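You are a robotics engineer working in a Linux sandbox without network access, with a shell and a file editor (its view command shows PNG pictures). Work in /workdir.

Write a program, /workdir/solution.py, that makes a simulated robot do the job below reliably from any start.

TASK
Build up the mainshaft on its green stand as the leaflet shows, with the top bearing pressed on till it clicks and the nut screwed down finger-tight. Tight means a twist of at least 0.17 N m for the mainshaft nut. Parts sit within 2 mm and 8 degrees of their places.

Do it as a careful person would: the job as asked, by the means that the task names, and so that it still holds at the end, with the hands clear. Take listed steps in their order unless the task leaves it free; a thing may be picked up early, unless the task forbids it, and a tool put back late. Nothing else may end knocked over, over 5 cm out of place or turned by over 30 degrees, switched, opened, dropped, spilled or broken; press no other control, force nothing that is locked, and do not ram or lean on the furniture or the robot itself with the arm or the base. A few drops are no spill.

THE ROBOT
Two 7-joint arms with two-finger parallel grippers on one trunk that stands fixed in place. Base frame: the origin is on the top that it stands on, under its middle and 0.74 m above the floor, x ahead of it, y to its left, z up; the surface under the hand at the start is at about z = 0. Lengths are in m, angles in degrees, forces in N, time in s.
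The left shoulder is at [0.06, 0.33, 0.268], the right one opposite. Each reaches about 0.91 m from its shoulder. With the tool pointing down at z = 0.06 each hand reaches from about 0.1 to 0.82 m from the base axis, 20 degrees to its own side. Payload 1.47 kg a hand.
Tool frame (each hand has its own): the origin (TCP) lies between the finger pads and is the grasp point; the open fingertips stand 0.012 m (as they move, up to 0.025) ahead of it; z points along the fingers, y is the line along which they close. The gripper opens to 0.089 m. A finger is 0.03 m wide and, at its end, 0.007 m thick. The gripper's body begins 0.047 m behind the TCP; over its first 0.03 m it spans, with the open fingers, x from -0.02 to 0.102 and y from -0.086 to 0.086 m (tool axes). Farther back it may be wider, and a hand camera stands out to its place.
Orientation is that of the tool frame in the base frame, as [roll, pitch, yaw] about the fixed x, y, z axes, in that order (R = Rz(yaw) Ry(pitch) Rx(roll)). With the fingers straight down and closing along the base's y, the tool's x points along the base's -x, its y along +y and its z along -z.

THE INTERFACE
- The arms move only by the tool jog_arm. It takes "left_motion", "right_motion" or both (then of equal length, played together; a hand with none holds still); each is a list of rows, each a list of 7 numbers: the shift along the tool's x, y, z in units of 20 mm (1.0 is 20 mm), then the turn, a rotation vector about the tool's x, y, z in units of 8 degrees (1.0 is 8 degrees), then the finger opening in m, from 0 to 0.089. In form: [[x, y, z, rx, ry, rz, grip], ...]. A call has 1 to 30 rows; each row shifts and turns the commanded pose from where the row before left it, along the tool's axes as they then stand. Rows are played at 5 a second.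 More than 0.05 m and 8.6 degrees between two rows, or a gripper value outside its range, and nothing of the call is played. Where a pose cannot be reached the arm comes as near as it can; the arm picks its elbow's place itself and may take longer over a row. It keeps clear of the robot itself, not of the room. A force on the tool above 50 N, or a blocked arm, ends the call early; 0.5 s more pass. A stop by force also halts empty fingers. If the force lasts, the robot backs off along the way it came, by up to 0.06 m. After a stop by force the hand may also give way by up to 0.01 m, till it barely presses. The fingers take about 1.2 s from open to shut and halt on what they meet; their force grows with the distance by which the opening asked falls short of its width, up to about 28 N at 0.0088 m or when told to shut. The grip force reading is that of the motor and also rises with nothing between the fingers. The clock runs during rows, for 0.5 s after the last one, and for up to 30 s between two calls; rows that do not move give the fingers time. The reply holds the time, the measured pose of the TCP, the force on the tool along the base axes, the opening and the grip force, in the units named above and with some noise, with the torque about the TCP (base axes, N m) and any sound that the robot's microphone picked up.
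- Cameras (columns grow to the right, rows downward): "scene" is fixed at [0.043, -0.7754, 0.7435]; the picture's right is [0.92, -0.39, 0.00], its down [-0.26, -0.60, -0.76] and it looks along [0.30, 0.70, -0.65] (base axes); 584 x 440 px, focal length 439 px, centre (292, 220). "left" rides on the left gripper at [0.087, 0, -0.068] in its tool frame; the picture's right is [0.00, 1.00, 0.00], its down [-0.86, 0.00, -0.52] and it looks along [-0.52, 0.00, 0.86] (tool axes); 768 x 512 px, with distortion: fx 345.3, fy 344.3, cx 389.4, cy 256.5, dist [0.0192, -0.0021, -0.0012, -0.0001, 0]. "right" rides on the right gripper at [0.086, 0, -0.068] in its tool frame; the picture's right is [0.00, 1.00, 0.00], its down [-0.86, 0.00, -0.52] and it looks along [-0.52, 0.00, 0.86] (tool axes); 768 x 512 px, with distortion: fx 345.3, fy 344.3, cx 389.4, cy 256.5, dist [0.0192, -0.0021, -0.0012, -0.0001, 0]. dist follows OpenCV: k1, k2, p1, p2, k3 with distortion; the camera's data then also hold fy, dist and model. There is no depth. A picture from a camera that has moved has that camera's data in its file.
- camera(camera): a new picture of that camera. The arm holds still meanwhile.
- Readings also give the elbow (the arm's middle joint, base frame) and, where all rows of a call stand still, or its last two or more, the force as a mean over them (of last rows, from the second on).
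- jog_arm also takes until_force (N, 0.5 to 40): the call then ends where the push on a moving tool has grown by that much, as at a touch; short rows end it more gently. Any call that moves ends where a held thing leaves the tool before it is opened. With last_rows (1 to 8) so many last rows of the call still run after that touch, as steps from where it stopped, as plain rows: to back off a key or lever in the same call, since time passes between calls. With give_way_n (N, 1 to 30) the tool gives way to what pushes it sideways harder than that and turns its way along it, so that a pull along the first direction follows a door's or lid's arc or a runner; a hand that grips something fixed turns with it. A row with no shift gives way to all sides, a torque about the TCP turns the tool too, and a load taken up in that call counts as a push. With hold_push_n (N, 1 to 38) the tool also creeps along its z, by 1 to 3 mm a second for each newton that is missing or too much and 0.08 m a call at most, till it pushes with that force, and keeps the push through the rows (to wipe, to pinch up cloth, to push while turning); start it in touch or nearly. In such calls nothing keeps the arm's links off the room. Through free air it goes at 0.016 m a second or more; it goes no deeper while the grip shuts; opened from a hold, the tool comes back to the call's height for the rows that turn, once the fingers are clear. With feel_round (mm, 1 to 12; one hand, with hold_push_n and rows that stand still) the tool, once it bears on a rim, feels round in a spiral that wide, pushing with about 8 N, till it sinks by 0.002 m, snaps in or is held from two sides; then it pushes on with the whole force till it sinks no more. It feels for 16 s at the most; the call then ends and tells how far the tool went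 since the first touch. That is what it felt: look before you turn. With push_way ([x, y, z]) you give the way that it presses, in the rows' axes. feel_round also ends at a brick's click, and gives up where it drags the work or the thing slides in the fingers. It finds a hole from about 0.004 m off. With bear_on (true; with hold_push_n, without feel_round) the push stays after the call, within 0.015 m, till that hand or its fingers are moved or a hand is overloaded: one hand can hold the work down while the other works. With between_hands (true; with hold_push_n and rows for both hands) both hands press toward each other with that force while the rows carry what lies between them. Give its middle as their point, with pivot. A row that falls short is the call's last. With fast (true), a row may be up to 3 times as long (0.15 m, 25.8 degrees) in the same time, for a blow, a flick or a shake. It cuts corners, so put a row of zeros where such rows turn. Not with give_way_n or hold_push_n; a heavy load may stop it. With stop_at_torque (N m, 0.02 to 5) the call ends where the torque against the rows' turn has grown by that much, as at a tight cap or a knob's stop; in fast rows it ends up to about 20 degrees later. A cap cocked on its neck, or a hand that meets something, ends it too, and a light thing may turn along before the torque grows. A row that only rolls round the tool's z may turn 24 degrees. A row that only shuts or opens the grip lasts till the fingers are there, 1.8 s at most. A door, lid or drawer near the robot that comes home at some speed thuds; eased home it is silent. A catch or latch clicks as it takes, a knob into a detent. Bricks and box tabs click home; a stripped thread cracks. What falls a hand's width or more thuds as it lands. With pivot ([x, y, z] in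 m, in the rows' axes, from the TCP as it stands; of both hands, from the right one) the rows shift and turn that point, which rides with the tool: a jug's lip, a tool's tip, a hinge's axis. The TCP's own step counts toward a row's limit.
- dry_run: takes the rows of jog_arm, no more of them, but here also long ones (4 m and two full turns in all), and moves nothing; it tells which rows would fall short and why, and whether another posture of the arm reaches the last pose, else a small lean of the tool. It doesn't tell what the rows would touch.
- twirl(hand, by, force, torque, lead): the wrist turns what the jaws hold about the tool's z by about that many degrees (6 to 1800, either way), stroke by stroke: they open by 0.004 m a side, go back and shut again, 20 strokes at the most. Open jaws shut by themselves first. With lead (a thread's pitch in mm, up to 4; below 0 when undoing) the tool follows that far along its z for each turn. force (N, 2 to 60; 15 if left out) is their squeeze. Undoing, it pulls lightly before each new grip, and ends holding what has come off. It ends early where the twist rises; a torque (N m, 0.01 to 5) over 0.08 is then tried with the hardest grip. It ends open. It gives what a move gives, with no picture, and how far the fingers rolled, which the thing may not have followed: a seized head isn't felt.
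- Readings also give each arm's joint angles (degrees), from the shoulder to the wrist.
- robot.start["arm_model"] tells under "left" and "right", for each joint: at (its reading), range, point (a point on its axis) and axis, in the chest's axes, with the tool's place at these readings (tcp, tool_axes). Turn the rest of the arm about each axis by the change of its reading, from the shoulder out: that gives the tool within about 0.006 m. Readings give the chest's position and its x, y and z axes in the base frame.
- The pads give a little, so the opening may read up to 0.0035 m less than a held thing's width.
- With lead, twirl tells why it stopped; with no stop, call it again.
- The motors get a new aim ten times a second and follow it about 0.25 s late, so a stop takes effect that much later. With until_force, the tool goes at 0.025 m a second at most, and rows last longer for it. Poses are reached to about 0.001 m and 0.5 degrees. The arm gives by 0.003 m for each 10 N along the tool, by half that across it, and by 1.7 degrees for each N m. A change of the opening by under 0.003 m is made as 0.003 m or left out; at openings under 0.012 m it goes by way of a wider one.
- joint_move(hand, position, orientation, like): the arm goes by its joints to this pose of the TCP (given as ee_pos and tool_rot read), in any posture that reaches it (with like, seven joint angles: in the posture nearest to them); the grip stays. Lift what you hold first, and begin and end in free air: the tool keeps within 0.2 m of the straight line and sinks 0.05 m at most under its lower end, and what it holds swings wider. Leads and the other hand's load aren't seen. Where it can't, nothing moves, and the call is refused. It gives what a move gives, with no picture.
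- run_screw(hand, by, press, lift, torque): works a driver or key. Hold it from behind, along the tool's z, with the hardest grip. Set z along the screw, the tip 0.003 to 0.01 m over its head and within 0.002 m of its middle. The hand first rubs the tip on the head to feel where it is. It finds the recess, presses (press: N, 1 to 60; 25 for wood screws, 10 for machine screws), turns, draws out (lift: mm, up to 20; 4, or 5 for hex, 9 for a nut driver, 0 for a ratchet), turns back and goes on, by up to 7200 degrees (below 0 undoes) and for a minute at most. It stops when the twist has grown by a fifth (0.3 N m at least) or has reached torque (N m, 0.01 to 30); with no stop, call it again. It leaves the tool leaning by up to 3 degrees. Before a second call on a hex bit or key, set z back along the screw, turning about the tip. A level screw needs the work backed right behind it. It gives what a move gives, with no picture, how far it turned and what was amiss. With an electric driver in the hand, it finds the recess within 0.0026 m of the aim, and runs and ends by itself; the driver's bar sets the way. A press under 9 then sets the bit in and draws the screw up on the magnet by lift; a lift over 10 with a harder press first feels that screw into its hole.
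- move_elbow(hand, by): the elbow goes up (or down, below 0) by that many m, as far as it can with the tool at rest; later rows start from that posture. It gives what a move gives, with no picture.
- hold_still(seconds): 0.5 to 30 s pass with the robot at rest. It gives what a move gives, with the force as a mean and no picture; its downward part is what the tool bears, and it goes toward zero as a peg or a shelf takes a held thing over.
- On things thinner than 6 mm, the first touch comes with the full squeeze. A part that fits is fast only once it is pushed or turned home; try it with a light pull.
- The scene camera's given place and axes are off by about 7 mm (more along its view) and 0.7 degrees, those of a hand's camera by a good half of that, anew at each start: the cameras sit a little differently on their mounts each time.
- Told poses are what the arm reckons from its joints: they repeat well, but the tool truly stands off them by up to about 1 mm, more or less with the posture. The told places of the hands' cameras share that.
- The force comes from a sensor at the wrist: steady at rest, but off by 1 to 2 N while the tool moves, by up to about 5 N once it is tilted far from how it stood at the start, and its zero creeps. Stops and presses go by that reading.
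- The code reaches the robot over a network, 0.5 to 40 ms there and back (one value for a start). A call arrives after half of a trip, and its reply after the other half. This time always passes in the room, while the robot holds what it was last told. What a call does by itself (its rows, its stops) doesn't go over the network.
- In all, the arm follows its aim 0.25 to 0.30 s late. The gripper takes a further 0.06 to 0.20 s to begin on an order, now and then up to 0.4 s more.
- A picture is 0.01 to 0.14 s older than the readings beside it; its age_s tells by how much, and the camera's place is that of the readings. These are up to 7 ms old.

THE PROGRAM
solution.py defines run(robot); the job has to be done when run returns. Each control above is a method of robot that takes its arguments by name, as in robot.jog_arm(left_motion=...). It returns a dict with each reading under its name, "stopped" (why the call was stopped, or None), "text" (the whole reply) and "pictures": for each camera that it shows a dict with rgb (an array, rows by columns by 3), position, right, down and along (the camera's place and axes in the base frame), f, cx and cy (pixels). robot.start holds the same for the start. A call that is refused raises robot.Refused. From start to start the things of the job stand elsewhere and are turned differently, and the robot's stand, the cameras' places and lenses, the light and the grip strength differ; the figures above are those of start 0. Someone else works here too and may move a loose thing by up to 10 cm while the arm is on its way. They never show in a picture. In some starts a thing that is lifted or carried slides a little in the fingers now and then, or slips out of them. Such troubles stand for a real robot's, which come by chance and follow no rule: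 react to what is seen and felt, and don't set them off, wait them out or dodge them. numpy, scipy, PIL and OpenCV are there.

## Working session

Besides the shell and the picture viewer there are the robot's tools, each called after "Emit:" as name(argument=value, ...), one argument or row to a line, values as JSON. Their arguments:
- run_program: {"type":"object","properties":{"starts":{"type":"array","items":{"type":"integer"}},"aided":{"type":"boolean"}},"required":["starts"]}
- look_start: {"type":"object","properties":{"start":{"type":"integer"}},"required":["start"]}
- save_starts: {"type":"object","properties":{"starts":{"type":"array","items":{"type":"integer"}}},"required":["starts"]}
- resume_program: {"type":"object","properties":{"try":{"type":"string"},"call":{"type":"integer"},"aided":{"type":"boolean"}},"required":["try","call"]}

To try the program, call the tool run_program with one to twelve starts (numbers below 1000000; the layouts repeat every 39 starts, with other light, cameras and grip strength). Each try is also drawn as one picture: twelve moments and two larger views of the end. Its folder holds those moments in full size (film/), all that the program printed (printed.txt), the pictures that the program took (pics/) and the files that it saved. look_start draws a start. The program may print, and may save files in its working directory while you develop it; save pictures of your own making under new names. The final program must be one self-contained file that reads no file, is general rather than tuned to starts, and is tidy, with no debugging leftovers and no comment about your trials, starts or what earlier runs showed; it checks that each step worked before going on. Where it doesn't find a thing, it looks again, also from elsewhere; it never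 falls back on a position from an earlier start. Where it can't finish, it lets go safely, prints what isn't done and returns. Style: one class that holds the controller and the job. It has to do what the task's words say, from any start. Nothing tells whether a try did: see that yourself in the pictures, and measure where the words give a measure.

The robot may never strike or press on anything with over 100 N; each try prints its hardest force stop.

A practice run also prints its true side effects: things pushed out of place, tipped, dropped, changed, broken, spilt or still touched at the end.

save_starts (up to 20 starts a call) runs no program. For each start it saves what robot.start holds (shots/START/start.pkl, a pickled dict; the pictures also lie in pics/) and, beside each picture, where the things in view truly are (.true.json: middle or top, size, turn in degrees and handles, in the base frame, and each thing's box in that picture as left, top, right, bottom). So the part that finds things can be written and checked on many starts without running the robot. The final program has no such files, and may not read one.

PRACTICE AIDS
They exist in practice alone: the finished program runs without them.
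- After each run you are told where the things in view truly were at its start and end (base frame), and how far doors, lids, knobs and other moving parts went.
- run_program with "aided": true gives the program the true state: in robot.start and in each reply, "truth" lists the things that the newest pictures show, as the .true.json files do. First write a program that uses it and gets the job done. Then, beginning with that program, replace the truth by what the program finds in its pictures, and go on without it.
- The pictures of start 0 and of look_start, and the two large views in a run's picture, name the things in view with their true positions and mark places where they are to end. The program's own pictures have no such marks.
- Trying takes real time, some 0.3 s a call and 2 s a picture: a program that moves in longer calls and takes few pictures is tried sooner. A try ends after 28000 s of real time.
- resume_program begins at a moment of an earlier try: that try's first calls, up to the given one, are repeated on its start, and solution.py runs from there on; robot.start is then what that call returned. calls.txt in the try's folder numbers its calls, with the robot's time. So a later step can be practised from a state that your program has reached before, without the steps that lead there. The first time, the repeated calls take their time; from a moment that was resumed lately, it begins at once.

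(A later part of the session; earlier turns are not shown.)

View /workdir/runs/051_start1111/film.png

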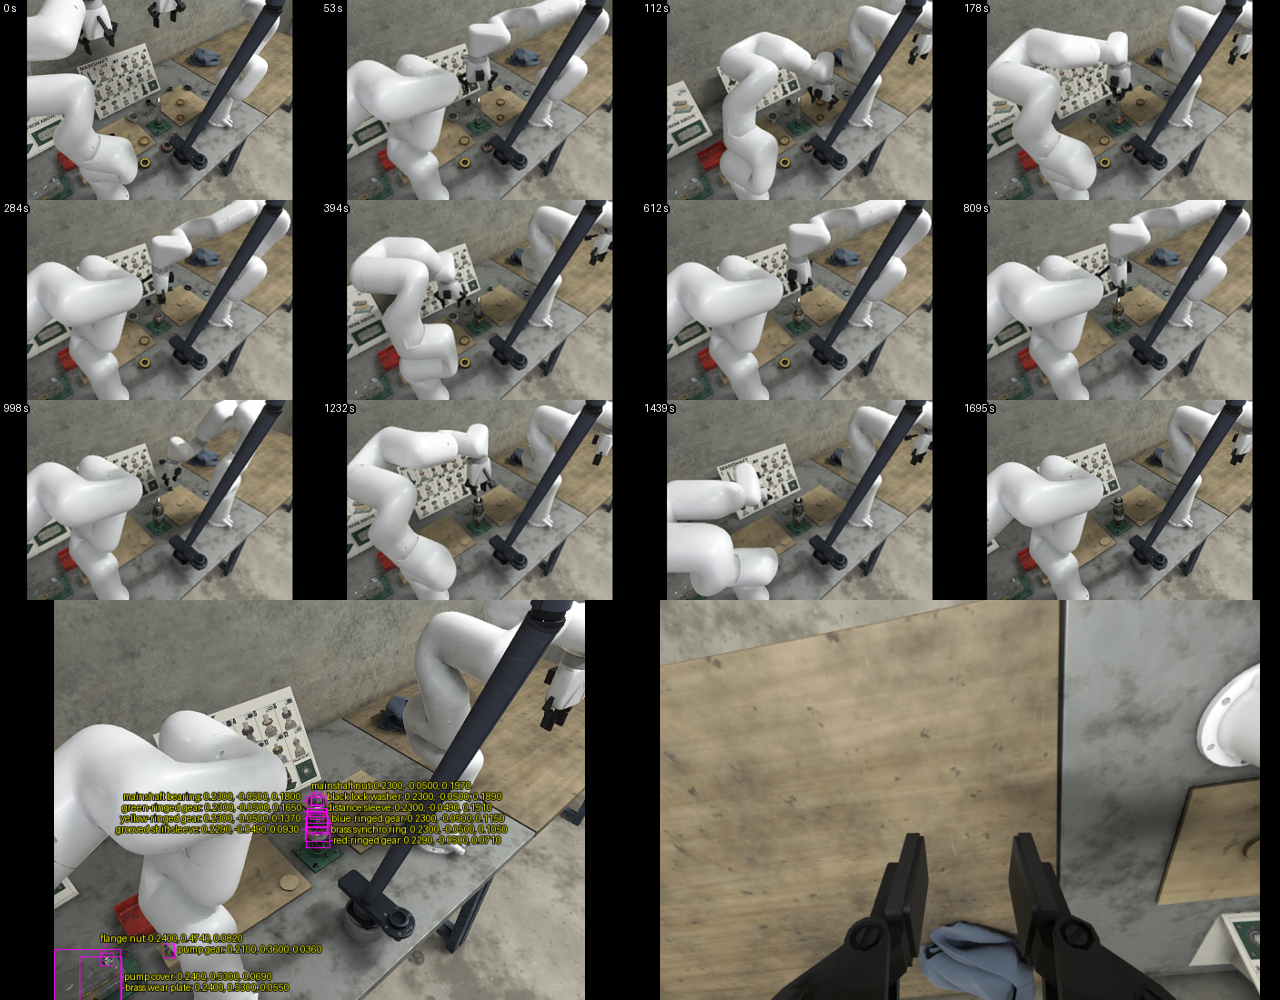

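```bash
cd /workdir; md5sum solution.py dev/final_v1.py; wc -l src/* dev/final_v1.py; cat src/a_head* src/b_motion*
```

```text
f18b322c01c30c83d6b650b5b223b875  solution.py
f18b322c01c30c83d6b650b5b223b875  dev/final_v1.py
   141 src/a_head.py
   345 src/b_motion.py
   163 src/c1_views.py
    78 src/c2_calib.py
   113 src/c3_fit.py
   353 src/c4_find.py
   125 src/d_grasp.py
   509 src/e_job.py
  1679 dev/final_v1.py
  3506 total
"""Builds up the gearbox mainshaft on its stand with a two-armed robot."""
import heapq
from contextlib import suppress
from types import SimpleNamespace as Record

import cv2
import numpy as np
from scipy import ndimage
from scipy.optimize import least_squares
from scipy.spatial.transform import Rotation

HANDS = ("left", "right")
AHEAD, LEFT, UP = np.eye(3)
WIDE = 0.089

# The leaflet's steps, each with the height at which the part's underside comes to rest.
STEPS = (("copper", 0.054), ("needle", 0.058), ("red", 0.058), ("brass", 0.078), ("hub", 0.084),
         ("shift", 0.081), ("brass", 0.102), ("needle", 0.102), ("blue", 0.102), ("yellow", 0.128),
         ("spacer", 0.145), ("green", 0.157), ("bearing", 0.173), ("washer", 0.187), ("nut", 0.190))

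# Width, height, and how far above its underside the fingertips take hold of a part.
KINDS = {
    "copper": Record(name="copper thrust ring", width=0.042, height=0.004, hold=-0.001),
    "needle": Record(name="needle bearing", width=0.031, height=0.026, hold=0.013),
    "red": Record(name="red-ringed gear", width=0.057, height=0.026, hold=0.008),
    "brass": Record(name="brass synchro ring", width=0.050, height=0.006, hold=-0.001),
    "hub": Record(name="synchro hub", width=0.045, height=0.018, hold=0.007),
    "shift": Record(name="shift sleeve", width=0.060, height=0.024, hold=0.013),
    "blue": Record(name="blue-ringed gear", width=0.052, height=0.025, hold=0.014),
    "yellow": Record(name="yellow-ringed gear", width=0.047, height=0.017, hold=0.006),
    "spacer": Record(name="distance sleeve", width=0.034, height=0.012, hold=0.003),
    "green": Record(name="green-ringed gear", width=0.040, height=0.015, hold=0.004),
    "bearing": Record(name="mainshaft bearing", width=0.047, height=0.014, hold=0.003),
    "washer": Record(name="lock washer", width=0.031, height=0.003, hold=-0.001),
    "nut": Record(name="mainshaft nut", width=0.024, height=0.013, hold=0.003),
    "red upturned": Record(name="upturned red-ringed gear", width=0.057, height=0.026, hold=0.014),
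    "blue upturned": Record(name="upturned blue-ringed gear", width=0.052, height=0.025, hold=0.007),
}
# Each kind's shape in mm: the rings that make it up (bore radius, outer radius, bottom, top), and the
# circles that show as edges (radius, height, weight).
SHAPES = {
    "copper": (((13, 21, 0, 4),), ((20.4, 4, 1), (13.1, 4, 1), (20.6, 0.2, 0.8), (13.1, 0.2, 0.8))),
    "needle": (((13.2, 15.5, 0, 26),), ((15.3, 26, 1), (13.2, 26, 0.7), (15.3, 0, 1))),
    "red": (((15.9, 28.5, 0, 18), (15.9, 20, 18, 26)), ((15.9, 26, 1), (20, 26, 0.8), (23.4, 20, 0.8), (28.5, 0, 0.2))),
    "brass": (((20.3, 24.7, 0, 6),), ((20.3, 6, 1), (20.3, 0, 1), (24.7, 6, 0.5), (24.7, 0, 0.4))),
    "hub": (((13, 22.5, 0, 18),), ((22.5, 18, 1), (13.2, 18, 0.8), (22.5, 0, 0.8))),
    "shift": (((26.2, 29.9, 0, 24), (23, 27, 3, 21)),
              ((26.2, 24, 1), (23, 21, 1), (23, 3, 1), (29.7, 23, 0.7), (29.9, 16, 0.8), (29.9, 8, 0.8),
               (29.9, 0.5, 0.8))),
    "blue": (((15.8, 26, 6, 25),), ((22.6, 25, 1), (17.8, 25, 1), (15.8, 25, 0.7), (26, 6, 0.2))),
    "yellow": (((12.9, 23.3, 0, 17),), ((20.5, 17, 1), (15.4, 17, 1), (12.9, 17, 0.5), (23.3, 0, 0.2))),
    "spacer": (((13.2, 16.9, 0, 12),), ((13.4, 12, 1), (16.4, 12, 1), (16.8, 0.2, 0.6), (13.3, 0.2, 0.6))),
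    "green": (((13, 20, 0, 15),), ((17.5, 15, 1), (13.9, 15, 1), (20, 0, 0.2))),
    "bearing": (((10.2, 23.4, 0, 14),),
                ((20, 14, 1), (13.6, 14, 1), (10.4, 14, 0.8), (22.8, 14, 0.7), (23.3, 0.3, 0.4))),
    "washer": (((8.7, 15.4, 0, 3),), ((15.3, 2.5, 1), (8.8, 2.5, 1), (15.3, 0.5, 1), (8.8, 0.5, 1))),
    "nut": (((7.4, 11.9, 0, 13),), ((7.4, 13, 1), (11.9, 13, 1.5), (11.9, 0, 0.6))),
    "red upturned": (((15.9, 28.5, 8, 26),), ((15.8, 26, 1.5), (16.2, 0, 0.8), (26.5, 26, 0.3))),
    "blue upturned": (((15.8, 26, 0, 17), (15.8, 19.5, 17, 25)),
                      ((16, 25, 1), (19.4, 25, 1), (20.2, 19, 0.6), (25.1, 19, 0.4))),
    "tip": (((0, 8, 0, 20),), ((7.7, 20, 3),)),
}
# A circle on each kind's top (radius and height in mm), and its colour there beside the grey bench's:
# the logarithms of red and of blue over green, and the least and the most of the brightness.
FACES = {
    "copper": (17, 4, 0.48, -0.48, -1.3, 1), "needle": (14.2, 26, -0.02, 0.05, -3, -0.5),
    "red": (22, 20, 0.73, -0.05, -1.3, 1), "brass": (22, 6, 0.23, -0.73, -1.3, 1),
    "hub": (17.5, 18, -0.04, 0.08, -3, -0.3), "shift": (27.3, 24, 0, 0, -0.8, 1),
    "blue": (20.2, 25, -0.44, 0.52, -1.3, 1), "yellow": (17.5, 17, 0.16, -1.1, -1.3, 1),
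    "spacer": (14.7, 12, 0, 0, -0.7, 1), "green": (15.5, 15, -0.7, -0.5, -1.3, 1),
    "bearing": (16.5, 14, 0, 0.02, -3, -0.3), "washer": (12, 3, -0.03, 0.07, -3, -0.5),
    "nut": (10, 13, 0, 0, -0.7, 1),
    "red upturned": (22, 26, -0.02, 0.03, -1, 1), "blue upturned": (19, 25, 0, 0, -1, 1),
}
# The gears whose two sides differ, as they look upside down.
UPTURNED = {"red": "red upturned", "blue": "blue upturned"}
BLACK = ("needle", "hub", "washer")
SPLINED = ("hub", "yellow", "green")
# The rings that are too thin to stay on their edge.
TOPPLING = ("copper", "washer")
# Where a part's underside stops until it is pressed or screwed home.
CATCHES = {"bearing": 0.175, "nut": 0.1997}
NUT_PITCH = 1.5
NUT_TORQUE = 0.25
SHAFT_TOP = 0.208
SPLINE_TOP = 0.173
BOARD = 0.009
PEDESTAL = 0.008
WOOD = (0.13, -0.2)
NOTHING = (np.zeros((0, 3)), np.zeros(0))
EMPTY = Record(centre=np.array([0.0, 0.0, 0.02]), axis=-UP)
PALM = 0.047
LENS = np.array([0.087, 0.0, -0.068])
GAZE = np.array([[0.0, 1.0, 0.0], [-0.857, 0.0, -0.515], [-0.515, 0.0, 0.857]])
MOUNT_DOUBT = (0.004, 0.004, 0.008, 0.007, 0.007, 0.007)

# Balls that fill an arm: joint, axis and distance along it, axis and distance aside, radius.
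NEAR_BALLS = ((1, 2, 0.0, 1, 0.0, 0.05), (1, 2, 0.0, 1, 0.045, 0.05), (1, 2, 0.0, 1, 0.085, 0.05),
              (1, 2, 0.07, 1, 0.08, 0.048), (1, 2, 0.115, 1, 0.04, 0.048), (1, 2, 0.15, 1, 0.0, 0.047),
              (1, 2, 0.2, 1, 0.0, 0.046), (1, 2, 0.25, 1, 0.0, 0.046))
ELBOW_BALLS = ((3, 4, 0.0, 3, 0.0, 0.048), (3, 4, 0.0, 3, -0.045, 0.046), (3, 4, 0.0, 3, -0.085, 0.046),
               (4, 4, -0.3, 3, -0.07, 0.044), (4, 4, -0.26, 3, -0.03, 0.043), (4, 4, -0.22, 3, 0.0, 0.042))
FAR_BALLS = ((4, 4, -0.17, 5, 0.0, 0.04), (4, 4, -0.12, 5, -0.035, 0.032), (4, 4, -0.08, 5, -0.06, 0.03),
             (4, 4, -0.04, 5, -0.06, 0.032), (4, 4, 0.0, 5, -0.055, 0.04), (4, 4, 0.0, 5, 0.0, 0.043))
# Balls that fill the wrist, the gripper's body and its camera: place in the tool frame, radius.
BODY_BALLS = ((0, 0, -0.27, 0.041), (0, 0, -0.235, 0.041), (0, 0, -0.2, 0.041), (0, 0, -0.165, 0.041),
              (0, 0, -0.13, 0.039), (0, 0.02, -0.1, 0.032), (0, -0.02, -0.1, 0.032),
              (0, 0, -0.07, 0.023), (0, 0.03, -0.07, 0.023), (0, -0.03, -0.07, 0.023),
              (0.085, 0, -0.068, 0.021), (0.058, 0, -0.098, 0.014))
# Balls that fill a finger: x, y from its pad outward, z from its tip, radius.
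FINGER_BALLS = ((0, 0.024, -0.06, 0.02), (0, 0.012, -0.04, 0.017),
                (-0.009, 0.005, -0.02, 0.006), (0.009, 0.005, -0.02, 0.006),
                (-0.0115, 0.0035, -0.0035, 0.0035), (0, 0.0035, -0.0035, 0.0035),
                (0.0115, 0.0035, -0.0035, 0.0035))


class MainshaftBuilder:
    """The controller of both arms and the job that it does."""

    def __init__(self, robot):
        self.robot = robot
        self.state = robot.start
        self.arms = {hand: self.read_arm(hand) for hand in HANDS}
        self.failures = (RuntimeError, ValueError, IndexError, robot.Refused)
        self.random = np.random.default_rng(0)
        self.sounds = ""
        self.stand = None
        self.stack_top = 0.0
        self.free_ahead = 0.0
        self.views = []
        self.parts = []
        self.refuted = []
        self.first_look = None
        self.boards = []
        self.clutter = np.zeros((0, 4))
        self.bare = np.zeros((0, 3))
        self.needed = [name for name, _ in STEPS]
        self.mishaps = 0
        self.surveyed = False
        self.on_the_shaft = False

    # ------------------------------------------------------------------ geometry

    @staticmethod
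    def unit(vector):
        return vector / np.maximum(np.linalg.norm(vector, axis=-1, keepdims=True), 1e-12)

    @staticmethod
    def turn(axis, degrees):
        return Rotation.from_rotvec(np.radians(degrees) * np.asarray(axis, float)).as_matrix()

    @staticmethod
    def angle(a, b):
        """Degrees between two unit vectors."""
        return float(np.degrees(np.arccos(np.clip(a @ b, -1, 1))))

    @classmethod
    def swing(cls, a, b):
        """The smallest rotation that takes the unit vector a to b."""
        about = np.cross(a, b)
        if np.linalg.norm(about) < 1e-9:
            about = np.cross(a, (0.8, 0.6, 0.0))
        return cls.turn(cls.unit(about), cls.angle(a, b))

    @classmethod
    def down(cls, yaw, pitch=0.0):
        """Tool axes with the fingers down; the camera looks toward yaw, and pitch lowers it."""
        return cls.turn(UP, yaw) @ cls.turn((0, 1, 0), -pitch) @ np.diag([-1.0, 1.0, -1.0])

    @staticmethod
    def tip_reach(opening):
        """How far the fingertips stand ahead of the TCP at this opening."""
        return float(np.sqrt(0.055 ** 2 - (opening / 2 - 0.009) ** 2)) - 0.030

    # ---------------------------------------------------------------- kinematics

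    def read_arm(self, hand):
        model = self.state["arm_model"][hand]
        chest = np.array(self.state["chest position"])
        return Record(at=np.array(model["at"]), range=np.array(model["range"]),
                      point=np.array(model["point"]) + chest, axis=self.unit(np.array(model["axis"])),
                      tcp=np.array(model["tcp"]) + chest,
                      axes=Rotation.from_matrix(np.array(model["tool_axes"]).T).as_matrix(),
                      side=1 if hand == "right" else -1, aim=self.pose(hand), opening=WIDE,
                      held=None, way_out=None, mount=np.zeros(6), grey=None,
                      over_shaft=False, watch=None, tip=None, shaft=None)

    def pose(self, hand):
        return (np.array(self.state[hand + "_ee_pos"]),
                Rotation.from_euler("xyz", self.state[hand + "_tool_rot"], degrees=True).as_matrix())

    def joints(self, hand):
        return np.array(self.state[hand + "_joint angles"])

    def chain(self, hand, q):
        """Joint points, joint axes, TCP and tool axes for each posture in q."""
        arm, q = self.arms[hand], np.atleast_2d(q)
        rot, shift = np.broadcast_to(np.eye(3), (len(q), 3, 3)), np.zeros((len(q), 3))
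        points, axes = np.empty((2, len(q), 7, 3))
        for i in range(7):
            points[:, i], axes[:, i] = rot @ arm.point[i] + shift, rot @ arm.axis[i]
            rot = rot @ Rotation.from_rotvec(np.outer(np.radians(q[:, i] - arm.at[i]), arm.axis[i])).as_matrix()
            shift = points[:, i] - rot @ arm.point[i]
        return points, axes, rot @ arm.tcp + shift, rot @ arm.axes

    def solve(self, hand, place, axes, seeds, keep_elbow=False, rounds=30):
        """Postures near the seeds that reach the poses, and which of them are valid."""
        q = np.array(np.atleast_2d(seeds), float)
        for _ in range(rounds):
            points, about, tcp, rot = self.chain(hand, q)
            twist = Rotation.from_matrix(axes @ rot.transpose(0, 2, 1)).as_rotvec()
            error = np.hstack([place - tcp, 0.3 * twist])
            jac = np.concatenate([np.cross(about, tcp[:, None] - points), 0.3 * about], axis=2)
            if keep_elbow:
                jac[:, 2] = 0
            gram = jac.transpose(0, 2, 1) @ jac + 1e-4 * np.eye(6)
            step = np.degrees(jac @ np.linalg.solve(gram, error[..., None]))[..., 0]
            q += step / np.maximum(1, np.abs(step).max(axis=1, keepdims=True) / 30)
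        if keep_elbow:
            q[:, ::2] = (q[:, ::2] + 180) % 360 - 180
        limits = self.arms[hand].range
        inside = ((q > limits[:, 0] + 3) & (q < limits[:, 1] - 3)).all(axis=1)
        return q, inside & (np.linalg.norm(error, axis=1) < 3e-4)

    def postures(self, hand, places, axes, swivels=(0,), wrists=(0,)):
        """Postures that reach the given poses, with the index of the pose that each reaches."""
        arm = self.arms[hand]
        places, axes = np.atleast_2d(places), np.reshape(axes, (-1, 3, 3))
        way = places - 0.2 * axes[:, :, 2] - arm.point[0]
        bearing = arm.side * np.degrees(np.arctan2(way[:, 1], way[:, 0]))
        seeds = np.array([[b - swivel, -10, swivel, 130, wrist, 50 if abs(wrist) < 120 else -30, 0]
                          for b in bearing for swivel in swivels for wrist in wrists])
        index = np.repeat(np.arange(len(places)), len(swivels) * len(wrists))
        q, valid = self.solve(hand, places[index], axes[index], seeds, keep_elbow=True)
        return q[valid], index[valid]

    # ----------------------------------------------------------------- clearance

    def hand_balls(self, hand, places, axes, opening, with_load=True):
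        """Middles and radii of the balls that fill the hand at each of these poses."""
        reach = self.tip_reach(opening)
        balls = list(BODY_BALLS) + [(x, side * (y + opening / 2), z + reach, radius)
                                    for x, y, z, radius in FINGER_BALLS for side in (-1, 1)]
        load = self.arms[hand].held
        if load is not None and with_load:
            kind = KINDS[load.kind]
            balls.append((*load.centre, np.hypot(kind.width, kind.height) / 2))
        balls = np.array(balls)
        return places[:, None] + balls[:, :3] @ axes.transpose(0, 2, 1), balls[:, 3]

    def link_balls(self, hand, points, about, table):
        joint, first, along, second, aside, radius = np.array(table).T
        offset = along[:, None] * about[:, first.astype(int)] + aside[:, None] * about[:, second.astype(int)]
        return points[:, joint.astype(int)] + self.arms[hand].side * offset, radius

    @staticmethod
    def post_distance(points, posts):
        """Distance of points from the nearest upright cylinder (x, y, radius, top)."""
        if not len(posts):
            return np.full(points.shape[:-1], 1.0)
        aside = np.hypot(points[..., :1] - posts[:, 0], points[..., 1:2] - posts[:, 1]) - posts[:, 2]
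        above = points[..., 2:] - posts[:, 3]
        outside = np.hypot(np.maximum(aside, 0), np.maximum(above, 0))
        return (outside + np.minimum(np.maximum(aside, above), 0)).min(axis=-1)

    def body_posts(self):
        """The robot's own columns as upright cylinders."""
        posts = [(0, 0, 0.05, 0.06), (0.03, 0, 0.038, 0.105), (-0.025, 0, 0.038, 0.105), (-0.08, 0, 0.038, 0.105)]
        for arm in self.arms.values():
            x, y = arm.point[0, :2]
            posts += [(x, y, 0.047, 0.27), (x, y, 0.063, 0.011), (x - 0.065, y, 0.028, 0.05)]
        return np.array(posts)

    def stand_posts(self):
        """The stand with all that is on it as upright cylinders; till it is found, all places where it may be."""
        if self.stand is None:
            return np.array([(0.3, -0.1, 0.5, SHAFT_TOP)])
        x, y = self.stand
        bolts = [(x + a, y + b, 0.008, 0.017) for a in (-0.037, 0.037) for b in (-0.037, 0.037)]
        return np.array([(x, y, 0.0125, SHAFT_TOP), (x, y, 0.027, 0.032), (x, y, 0.022, 0.054),
                         (x, y, 0.03, min(self.stack_top, 0.127)), (x, y, 0.024, self.stack_top),
                         (x - 0.03, y, 0.007, 0.027), *bolts])

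    def part_posts(self, without=None):
        posts = []
        for part in self.parts:
            if part is not without:
                kind, lean = KINDS[part.kind], np.hypot(*part.axis[:2])
                top = part.centre[2] + (kind.height * abs(part.axis[2]) + kind.width * lean) / 2
                posts.append((*part.centre[:2], (kind.width + kind.height * lean * 0.6) / 2, top))
        return np.array(posts).reshape(-1, 4)

    def side_wall(self):
        """How far to the left the bench is free of the wall at its end."""
        return 0.65 if self.stand is None else max(0.65, self.stand[1] + 1.03)

    def body_distance(self, points):
        """Distance of points from the robot's columns and its mast."""
        offset, mast = points - (-0.005, 0, 0.1), self.unit(np.array([-0.2, 0, 0.9]))
        from_mast = np.linalg.norm(offset - np.maximum(offset @ mast, 0)[..., None] * mast, axis=-1) - 0.025
        return np.minimum(self.post_distance(points, self.body_posts()), from_mast)

    def room_distance(self, points):
        """Distance of points from the fixed things: the robot's body, the stand, the leaflets and the walls."""
        front = max(self.free_ahead, 0.19 + (self.stand[0] if self.stand is not None else 0.23))
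        from_leaflet = np.maximum(0.8 * (front - points[..., 0]) + 0.6 * points[..., 2], points[..., 2] - 0.275)
        from_wall = np.minimum(0.7 - points[..., 0], self.side_wall() - points[..., 1])
        from_stand = self.post_distance(points, self.stand_posts())
        return np.min([self.body_distance(points), from_stand, from_leaflet, from_wall], axis=0)

    def clearance(self, hand, q, opening=None, floor=None):
        """The least gap between the arm in each posture and the robot and the room.

        Without a floor, the other arm is taken as parked and the hand is only held against the robot.
        """
        points, about, tcp, axes = self.chain(hand, q)
        opening = self.arms[hand].opening if opening is None else opening
        near, near_r = self.link_balls(hand, points, about, NEAR_BALLS)
        elbow, elbow_r = self.link_balls(hand, points, about, ELBOW_BALLS)
        far, far_r = self.link_balls(hand, points, about, FAR_BALLS)
        grip, grip_r = self.hand_balls(hand, tcp, axes, opening, with_load=floor is not None)
        outer, outer_r = np.concatenate([far, grip], axis=1), np.r_[far_r, grip_r]
        moving, moving_r = np.concatenate([near[:, 5:], elbow, outer], axis=1), np.r_[near_r[5:], elbow_r, outer_r]
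        other = HANDS[hand == "left"]
        points, about, tcp, axes = self.chain(other, self.rest(other) if floor is None else self.joints(other))
        links, links_r = self.link_balls(other, points, about, NEAR_BALLS + ELBOW_BALLS + FAR_BALLS)
        fist, fist_r = self.hand_balls(other, tcp, axes, WIDE)

        def gap(a, a_radius, b, b_radius):
            square = (a * a).sum(-1)[:, :, None] + (b * b).sum(-1)[:, None] - 2 * a @ b.transpose(0, 2, 1)
            return (np.sqrt(np.maximum(square, 0)) - a_radius[:, None] - b_radius).min(axis=(1, 2))

        gaps = [gap(outer, outer_r, near, near_r),
                gap(grip[:, 5:], grip_r[5:], far[:, :3], far_r[:3]),
                gap(moving, moving_r, np.concatenate([links, fist], axis=1), np.r_[links_r, fist_r]) - 0.025,
                (self.room_distance(moving) - moving_r)[:, :-len(grip_r) + 5 if floor is None else None].min(axis=1),
                (elbow[..., 2] - elbow_r).min(axis=1) - 0.25, (far[..., 2] - far_r).min(axis=1) - 0.08]
        if floor is not None:
            gaps.append((grip[..., 2] - grip_r).min(axis=1) - floor)
            gaps.append((self.post_distance(grip, self.clutter) - grip_r).min(axis=1))
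        return np.min(gaps, axis=0)

    # -------------------------------------------------------------------- motion

    def note(self, reply):
        self.state = reply
        self.sounds += "".join(line for line in reply["text"].splitlines() if line.startswith("heard"))
        return reply

    def rows(self, hand, place, axes, opening, stride):
        """Rows that lead straight from the commanded pose to this one."""
        start, rot = self.arms[hand].aim
        twist = Rotation.from_matrix(rot.T @ axes).as_rotvec()
        count = max(1, int(np.ceil(max(np.linalg.norm(place - start) / stride,
                                       np.degrees(np.linalg.norm(twist)) / 8))))
        rows = []
        for _ in range(count):
            rows.append([*map(float, rot.T @ (place - start) / count / 0.02),
                         *map(float, np.degrees(twist) / count / 8), float(opening)])
            rot = rot @ Rotation.from_rotvec(twist / count).as_matrix()
        return rows

    def can_follow(self, hand, rows):
        return not self.robot.dry_run(**{hand + "_motion": rows[:30]}).get(hand + " hand would fall short")

    def move(self, hand, place=None, axes=None, opening=None, stride=0.04, **options):
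        """Moves the tool along a straight line; tells whether it got there without a stop."""
        arm = self.arms[hand]
        place = arm.aim[0] if place is None else np.asarray(place, float)
        axes = arm.aim[1] if axes is None else axes
        arm.opening = arm.opening if opening is None else float(np.clip(opening, 0, WIDE))
        rows = self.rows(hand, place, axes, arm.opening, stride)
        for first in range(0, len(rows), 30):
            if self.note(self.robot.jog_arm(**{hand + "_motion": rows[first:first + 30]}, **options))["stopped"]:
                arm.aim = self.pose(hand)
                return False
        arm.aim = (place, axes)
        return np.linalg.norm(self.pose(hand)[0] - place) < 0.004

    def move_exactly(self, hand, place, axes=None):
        """Moves there, then works off the sideways error that the joints' play leaves."""
        arm = self.arms[hand]
        if not self.move(hand, place, axes, stride=0.02):
            return False
        for _ in range(5):
            error = (place - self.pose(hand)[0]) * (1, 1, 0)
            if np.linalg.norm(error) < 0.00035:
                break
            arm.aim = (place - 0.7 * error, arm.aim[1])
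            self.move(hand, place)
        return True

    def push(self, hand, force, rows, **options):
        """Pushes with this force for so many rows, and takes the place that the tool gets to as its aim."""
        arm = self.arms[hand]
        motion = {hand + "_motion": [[0, 0, 0, 0, 0, 0, arm.opening]] * rows}
        self.note(self.robot.jog_arm(**motion, hold_push_n=force, **options))
        arm.aim = (self.pose(hand)[0], arm.aim[1])

    def free_way(self, hand, a, b, margin):
        """Whether the joints can go straight from a to b, with the tool near its straight line."""
        share = np.linspace(0, 1, int(np.abs(b - a).max() / 3) + 3)[:, None]
        q = a + share * (b - a)
        tcp = self.chain(hand, q)[2]
        if (np.linalg.norm(tcp - tcp[0] - share * (tcp[-1] - tcp[0]), axis=1).max() > 0.15
                or tcp[:, 2].min() < min(tcp[0, 2], tcp[-1, 2]) - 0.025):
            return False
        gap = self.clearance(hand, q, floor=0.03)
        from_ends = 0.1 * np.minimum(np.linalg.norm(tcp - tcp[0], axis=1), np.linalg.norm(tcp - tcp[-1], axis=1))
        return bool((gap >= np.minimum(margin, min(gap[0], gap[-1]) - 0.002 + from_ends)).all())

    def route(self, hand, goal, margin=0.03):
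        """Postures that lead from the present one to the goal through free air, or None."""
        start, limits = self.joints(hand), self.arms[hand].range
        if self.free_way(hand, start, goal, margin):
            return [goal]
        for count, spread in ((200, (10, 15, 0, 15, 0, 0, 0)), (400, (25, 25, 0, 25, 0, 8, 30)), (500, (25,) * 7)):
            aside = self.random.normal(0, spread, (count, 7))
            aside[:, 5] -= aside[:, 1] + aside[:, 3]
            vias = start + self.random.choice(np.linspace(0, 1, 5), (count, 1)) * (goal - start) + aside
            vias = np.clip(vias, limits[:, 0] + 5, limits[:, 1] - 5)
            vias = vias[self.clearance(hand, vias, floor=0.1) > margin + 0.01][:count // 4]
            nodes = np.vstack([start, goal, vias])
            cost = np.linalg.norm((nodes[:, None] - nodes) * (1, 1, 1, 1, 0.7, 0.7, 0.4), axis=2) + 15
            queue, reached = [(0.0, 0.0, (0,))], set()
            for _ in range(4 * count):
                if not queue:
                    break
                _, spent, path = heapq.heappop(queue)
                last = path[-1]
                if last in reached or (last and not self.free_way(hand, nodes[path[-2]], nodes[last], margin)):
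                    continue
                if last == 1:
                    return list(nodes[list(path[1:])])
                reached.add(last)
                for i in set(range(len(nodes))) - reached:
                    heapq.heappush(queue, (spent + cost[last, i] + (i != 1) * cost[i, 1],
                                           spent + cost[last, i], path + (i,)))
        return None

    def swing_to(self, hand, q):
        """Moves by the joints to a posture, or else by jogs along the same way; tells whether it got there."""
        _, _, places, axes = self.chain(hand, np.linspace(self.joints(hand), q, 7)[1:])
        try:
            self.note(self.robot.joint_move(
                hand=hand, position=places[-1].tolist(), like=q.tolist(),
                orientation=Rotation.from_matrix(axes[-1]).as_euler("xyz", degrees=True).tolist()))
            self.arms[hand].aim = self.pose(hand) if self.state["stopped"] else (places[-1], axes[-1])
        except self.robot.Refused:
            print("refused", hand, self.joints(hand), q.round())  # DEBUG
            for pose in zip(places, axes):
                if not self.move(hand, *pose):
                    break
            print("jogged", self.joints(hand), self.state["stopped"])  # DEBUG
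        return not self.state["stopped"] and np.abs(self.joints(hand) - q).max() < 20

    def stands_like(self, hand, q):
        """Whether the arm's joints and its tool are where this posture has them, whatever their angles."""
        points, _, tcp, axes = self.chain(hand, [self.joints(hand), q])
        return all(np.ptp(pair, axis=0).max() < most for pair, most in ((points, 0.05), (tcp, 0.004), (axes, 0.03)))

    def travel(self, hand, goal):
        """Takes the arm to a posture through free air; tells whether it got there."""
        for _ in range(4):
            way = self.route(hand, goal)
            if way is None:
                return False
            if all(self.swing_to(hand, q) for q in way) or self.stands_like(hand, goal):
                return True
            print("off posture", hand, self.joints(hand), goal.round())  # DEBUG
            if self.state["stopped"]:
                break
        return False

    def rest(self, hand):
        """The posture in which an arm is folded away on its own side, short of the wall."""
        room = (self.side_wall() - 0.15 - self.arms[hand].point[0, 1]) / 0.35
        first = -np.degrees(np.arcsin(room)) if hand == "left" and room < 1 else -100
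        return np.array([first, -25, 0, 135, 0, 70, np.clip(self.joints(hand)[6], -90, 90)])

    def parked(self, hand):
        return np.abs(self.joints(hand) - self.rest(hand))[:6].max() < 12

    def park(self, hand):
        return self.parked(hand) or self.travel(hand, self.rest(hand))
```

```bash
cd /workdir; cat src/c1_views* src/c2_calib*
```

```text
    # ------------------------------------------------------------------ pictures

    def blockers(self, hand, q):
        """Middles and radii of the balls that can hide the bench from this hand's camera."""
        fixed = [(x, y, z, radius * 1.05) for x, y, radius, top in (*self.body_posts(), *self.stand_posts())
                 if radius < 0.1 for z in np.arange(0, top - 0.6 * radius, radius)]
        fixed += [(-0.005 - 0.22 * rise, 0, 0.1 + rise, 0.027) for rise in np.arange(0, 0.4, 0.03)]
        middles, radii = [np.tile(np.array(fixed)[:, :3], (len(q), 1, 1))], [np.array(fixed)[:, 3]]
        for name, arm in self.arms.items():
            points, about, tcp, axes = self.chain(name, q if name == hand else np.tile(self.joints(name), (len(q), 1)))
            links, links_r = self.link_balls(name, points, about, NEAR_BALLS + ELBOW_BALLS + FAR_BALLS)
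            fist, fist_r = self.hand_balls(name, tcp, axes, arm.opening)
            kept = (np.linalg.norm(fist[0] - tcp[0] - axes[0] @ LENS, axis=1) > 0.05) | (name != hand)
            middles += [links, fist[:, kept]]
            radii += [links_r, np.maximum(fist_r[kept], 0.004 + fist_r[kept] * 0.9)]
        return np.concatenate(middles, axis=1), np.concatenate(radii)

    @staticmethod
    def hidden(eye, points, middles, radii):
        """Which of the points lie behind a ball, as seen from the eye."""
        rays, offsets = points - eye, middles - eye
        length = np.linalg.norm(rays, axis=-1, keepdims=True)
        along = (rays / length) @ offsets.T
        return ((along > 0) & (along < length) & ((offsets ** 2).sum(axis=1) - along ** 2 < radii ** 2)).any(axis=-1)

    def picture(self, hand):
        shot = self.robot.camera(camera=hand)["pictures"][hand]
        middles, radii = self.blockers(hand, self.joints(hand)[None])
        view = Record(hand=hand, rgb=np.asarray(shot["rgb"]), blockers=(middles[0], radii),
                      told=(np.array(shot["position"]), np.array([shot["right"], shot["down"], shot["along"]])),
                      focal=np.array([shot["f"], shot["fy"]]), centre=np.array([shot["cx"], shot["cy"]]),
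                      dist=np.array(shot["dist"]))
        view.eye, view.axes = self.mounted(view, self.arms[hand].mount)
        return view

    @staticmethod
    def mounted(view, mount):
        """The camera's place and axes, set right by the shift and turn of its mount."""
        eye, axes = view.told
        return eye + mount[:3] @ axes, Rotation.from_rotvec(mount[3:]).as_matrix() @ axes

    @staticmethod
    def project(view, points):
        """Pixels at which the points show."""
        local = (points - view.eye) @ view.axes.T
        depth = np.maximum(local[..., 2], 1e-3)
        x, y = np.clip(local[..., 0] / depth, -2, 2), np.clip(local[..., 1] / depth, -2, 2)
        k1, k2, p1, p2, k3 = view.dist
        square = x * x + y * y
        scale = 1 + square * (k1 + square * (k2 + square * k3))
        return view.centre + view.focal * np.stack([x * scale + 2 * p1 * x * y + p2 * (square + 2 * x * x),
                                                    y * scale + 2 * p2 * x * y + p1 * (square + 2 * y * y)], axis=-1)

    @staticmethod
    def rays(view, pixels):
        """Unit rays through these pixels, in the camera's axes."""
        matrix = np.array([[view.focal[0], 0, view.centre[0]], [0, view.focal[1], view.centre[1]], [0, 0, 1]])
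        flat = cv2.undistortPoints(np.reshape(pixels, (-1, 1, 2)).astype(float), matrix, view.dist)[:, 0]
        return np.c_[flat, np.ones(len(flat))] / np.sqrt(1 + (flat ** 2).sum(axis=1, keepdims=True))

    @staticmethod
    def sample(image, pixels):
        """The image's values at these pixels."""
        count = pixels.size // 2
        padded = np.zeros((count // 256 + 1, 256, 2), np.float32)
        padded.reshape(-1, 2)[:count] = pixels.reshape(-1, 2)
        values = cv2.remap(image, padded, None, cv2.INTER_LINEAR, borderMode=cv2.BORDER_REPLICATE)
        return values.reshape(-1, *image.shape[2:])[:count].reshape(*pixels.shape[:-1], *image.shape[2:])

    def shows(self, view, points):
        """Which of the points are in the picture, with nothing of the robot or the stand before them."""
        pixels = self.project(view, points)
        inside = ((pixels > 3) & (pixels < np.array(view.rgb.shape[1::-1]) - 4)).all(axis=-1)
        return inside & ~self.hidden(view.eye, points, *view.blockers)

    @staticmethod
    def grid(low, high, step, height):
        """Points of a level grid; rows run along x, columns along y."""
        x, y = np.meshgrid(np.arange(low[0], high[0], step), np.arange(low[1], high[1], step), indexing="ij")
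        return np.stack([x, y, np.full(x.shape, float(height))], axis=-1)

    def from_above(self, view, image, points):
        """The image as it lies on a level grid, and where the grid is in sight."""
        coarse = self.shows(view, points[::4, ::4]).astype(np.uint8)
        seen = cv2.erode(coarse, np.ones((2, 2), np.uint8), anchor=(0, 0)).repeat(4, axis=0).repeat(4, axis=1)
        return self.sample(image, self.project(view, points)), seen[:len(points), :points.shape[1]] > 0

    def look_over(self, hand, cells, height, most, enough=0.04):
        """Takes the pictures that together show these points of the bench best; returns them."""
        arm, views = self.arms[hand], []
        spots = self.grid(cells.min(axis=0) - 0.1, cells.max(axis=0) + 0.11, 0.1, height).reshape(-1, 3)
        spots[:, :2] += self.random.uniform(-0.03, 0.03, (len(spots), 2))
        spots = spots[(np.linalg.norm((spots - arm.point[0])[:, :2], axis=1) < 0.55) & (spots[:, 0] > 0)]
        if not len(spots):
            return views
        bearings = np.degrees(np.arctan2(*(spots - arm.point[0])[:, 1::-1].T))
        axes = np.array([self.down(bearing + yaw, pitch) for bearing in bearings
                         for yaw, pitch in ((180, -25), (180, 0), (90, -20), (-90, -20), (30, -25), (-30, -25))])
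        q, _ = self.postures(hand, spots.repeat(6, axis=0) - axes @ LENS, axes)
        q = q[(np.abs(q[:, [3, 4, 6]]) < (165, 60, 165)).all(axis=1)]
        if len(q):
            q = q[self.clearance(hand, q, floor=0.06) > 0.035]
        if not len(q):
            return views
        (middles, radii), (_, _, places, axes) = self.blockers(hand, q), self.chain(hand, q)
        worth = np.zeros((len(q), len(cells)))
        for i, eye in enumerate(places + axes @ LENS):
            local = (cells - eye) @ axes[i] @ GAZE.T
            inside = (np.abs(local[:, :2]) < local[:, 2:] * (1.0, 0.64)).all(axis=1)
            worth[i] = inside * ~self.hidden(eye, cells, middles[i], radii + 0.004) * self.unit(eye - cells)[:, 2] ** 4
        need = np.ones(len(cells))
        while len(views) < most and (worth @ need).max() > enough * len(cells) ** 0.5 * 10:
            best = np.argmax(worth @ need / (1 + np.abs(q - self.joints(hand)).max(axis=1) / 800))
            if self.travel(hand, q[best]):
                views.append(self.picture(hand))
                need *= 1 - 0.85 * worth[best]
            worth[best] = 0
        return views

    # ------------------------------------------------------ the stand and the shaft

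    def green_plate(self, view):
        """The place in a picture that is most like the stand's green square, and how like it is."""
        points = self.grid((0.05, -0.65), (0.48, 0.4), 0.002, 0.01)
        rgb, seen = self.from_above(view, cv2.GaussianBlur(view.rgb.astype(np.float32), (0, 0), 1.2), points)
        seen[[0, -1]] = seen[:, [0, -1]] = False
        red, green, blue = np.moveaxis(rgb + 6, -1, 0)
        mask = ((green > 1.12 * red) & (green > 1.03 * blue)).astype(np.float32)
        inside, outside = mask * seen, np.maximum(mask, ~seen).astype(np.float32)

        def band(image, small, large):
            sums = [cv2.boxFilter(image, -1, (side, side), normalize=False, borderType=cv2.BORDER_REPLICATE)
                    for side in (small, large)]
            return (sums[1] - sums[0]) / (large ** 2 - small ** 2)

        likeness = band(inside, 29, 49) - 2 * band(outside, 53, 63)
        best = np.unravel_index(np.argmax(likeness), likeness.shape)
        return points[best][:2], likeness[best]

    def find_stand(self):
        """Looks for the stand from more and more places, till one picture shows it clearly enough."""
        seen = [(None, 0.0)]
        for attempt in range(5):
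            for hand in ("right", "left"):
                middle = np.array([0.27, -self.arms[hand].side * (0.12, 0.33)[attempt % 2]])
                cells = self.grid(middle - 0.12, middle + 0.13, 0.04, 0).reshape(-1, 3)
                seen += map(self.green_plate, self.look_over(hand, cells, 0.42, 1 + attempt // 2, 0))
                place, likeness = max(seen, key=lambda pair: pair[1])
                if likeness > 0.64 - 0.05 * attempt:
                    self.stand = place
                    return
        raise RuntimeError("the green stand was not found")

    def circle_shaft(self, hand):
        """Pictures of the shaft from all sides, for which only the wrist turns."""
        arm = self.arms[hand]
        arm.shaft = self.stand
        plans = self.shaft_plans(hand, Record(centre=np.zeros(3), axis=-UP), 0.16)
        arm.watch, views = plans[0].hover if len(plans) > 10 else None, []
        for wrist in np.arange(-150, 151, 60) if arm.watch is not None else ():
            if self.travel(hand, np.r_[arm.watch[:6], wrist]):
                views.append(self.picture(hand))
        return views

    def bench_grid(self, step, height):
        """A level grid over the part of the bench on which the parts may lie."""
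        x, y = self.stand
        return self.grid((-0.06, y - 0.52), (x + 0.28, y + 0.54), step, height)

    def bench_grey(self, views):
        """The colour that the grey bench has in these pictures."""
        points = self.bench_grid(0.01, 0).reshape(-1, 3)
        colours = np.vstack([self.sample(view.rgb, self.project(view, points))[self.shows(view, points)]
                             for view in views]) + 8.0
        warmth = colours[:, 0] / colours[:, 2]
        return np.median(colours[warmth < np.percentile(warmth, 45)], axis=0)

    def tint(self, view, colours):
        """Colours beside the bench's: the logarithms of red and of blue over green, and of the brightness."""
        mix = np.array([[1, 0, 1 / 3], [-1, -1, 1 / 3], [0, 1, 1 / 3]])
        return np.log((colours + 8.0) / self.arms[view.hand].grey) @ mix

    def common_marks(self, views):
        """Marks on the bench that show in two pictures: both indices, and the pixels in each."""
        points, flats, marks = self.bench_grid(0.001, 0.004), [], []
        for view in views:
            flat, seen = self.from_above(view, np.log(view.rgb.mean(axis=2, dtype=np.float32) + 12), points)
            fine = cv2.GaussianBlur(flat, (0, 0), 1.2) - cv2.GaussianBlur(flat, (0, 0), 6)
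            seen &= self.unit(view.eye - points)[..., 2] > 0.6
            flats.append(((128 + 127 * np.tanh(fine / 0.15)).astype(np.uint8),
                          cv2.erode(seen.astype(np.uint8), np.ones((25, 25), np.uint8), borderValue=0)))
        for i, j in zip(*np.triu_indices(len(views), 1)):
            (a, in_a), (b, in_b) = flats[i], flats[j]
            here = cv2.goodFeaturesToTrack(a, 150, 0.002, 14, mask=in_a & in_b, blockSize=9)
            if here is None:
                continue
            there = cv2.calcOpticalFlowPyrLK(a, b, here, None, winSize=(21, 21), maxLevel=2)[0]
            window = np.mgrid[-9:10:2, -9:10:2].reshape(2, -1).T
            patches = [self.sample(image.astype(np.float32), at + window) for image, at in ((a, here), (b, there))]
            alike = np.prod([self.unit(p - p.mean(axis=1, keepdims=True)) for p in patches], axis=0).sum(axis=1)
            good = (alike > 0.85) & (np.linalg.norm(there - here, axis=2)[:, 0] < 25)
            pixels = [self.project(views[k], points[0, 0] + 0.001 * np.c_[at[good, 0, ::-1], np.zeros(good.sum())])
                      for k, at in ((i, here), (j, there))]
            marks += [(i, j, *pair) for pair in np.hstack(pixels)]
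        return np.array(marks).reshape(-1, 6)

    def calibrate(self, hand, views, exact):
        """Finds how the camera sits on its mount: the rays to a mark must meet, most of them on the bench.

        The first views, as many as exact tells, differ by a turn of the wrist alone and count most.
        """
        marks = self.common_marks(views)
        index = marks[:, :2].astype(int).T
        local = [self.rays(views[0], marks[:, 2:4]), self.rays(views[0], marks[:, 4:6])]
        weight = np.where((index < exact).all(axis=0), 1 / 0.0002, 1 / 0.0008)

        def meeting(mount):
            eyes, axes = map(np.array, zip(*(self.mounted(view, mount) for view in views)))
            a, b = (np.einsum("ni,nij->nj", rays, axes[k]) for rays, k in zip(local, index))
            across, base = np.cross(a, b), eyes[index[1]] - eyes[index[0]]
            length = (np.cross(base, b) * across).sum(axis=1) / (across * across).sum(axis=1)
            gap = (base * self.unit(across)).sum(axis=1)
            return gap, eyes[index[0], 2] + length * a[:, 2], np.linalg.norm(across, axis=1)

        def errors(mount, level):
            gap, height, spread = meeting(mount)
            return np.r_[gap * weight, level * (height - ground) * spread / 0.0008, mount / MOUNT_DOUBT]

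        mount, ground = np.zeros(6), 0.0
        mount = least_squares(errors, mount, args=(0,), loss="soft_l1", x_scale=0.001).x
        heights = meeting(mount)[1]
        counts = ndimage.gaussian_filter1d(np.histogram(heights, np.arange(-0.02, 0.0301, 0.0005))[0].astype(float), 2)
        level = -0.01975 + 0.0005 * np.argmax(np.sqrt(counts[:-18] * counts[18:]))
        ground = BOARD * (heights > level + BOARD / 2)
        on_ground = np.abs(heights - level - ground) < 0.003
        mount = least_squares(errors, mount, args=(on_ground,), loss="soft_l1", x_scale=0.001).x
        mount = least_squares(errors, mount, args=(on_ground,), loss="cauchy", x_scale=0.001).x
        self.dbg = (meeting(mount), weight, on_ground, level, ground)  # DEBUG
        self.arms[hand].mount, self.arms[hand].grey = mount, self.bench_grey(views)
        for view in views:
            view.eye, view.axes = self.mounted(view, mount)
```

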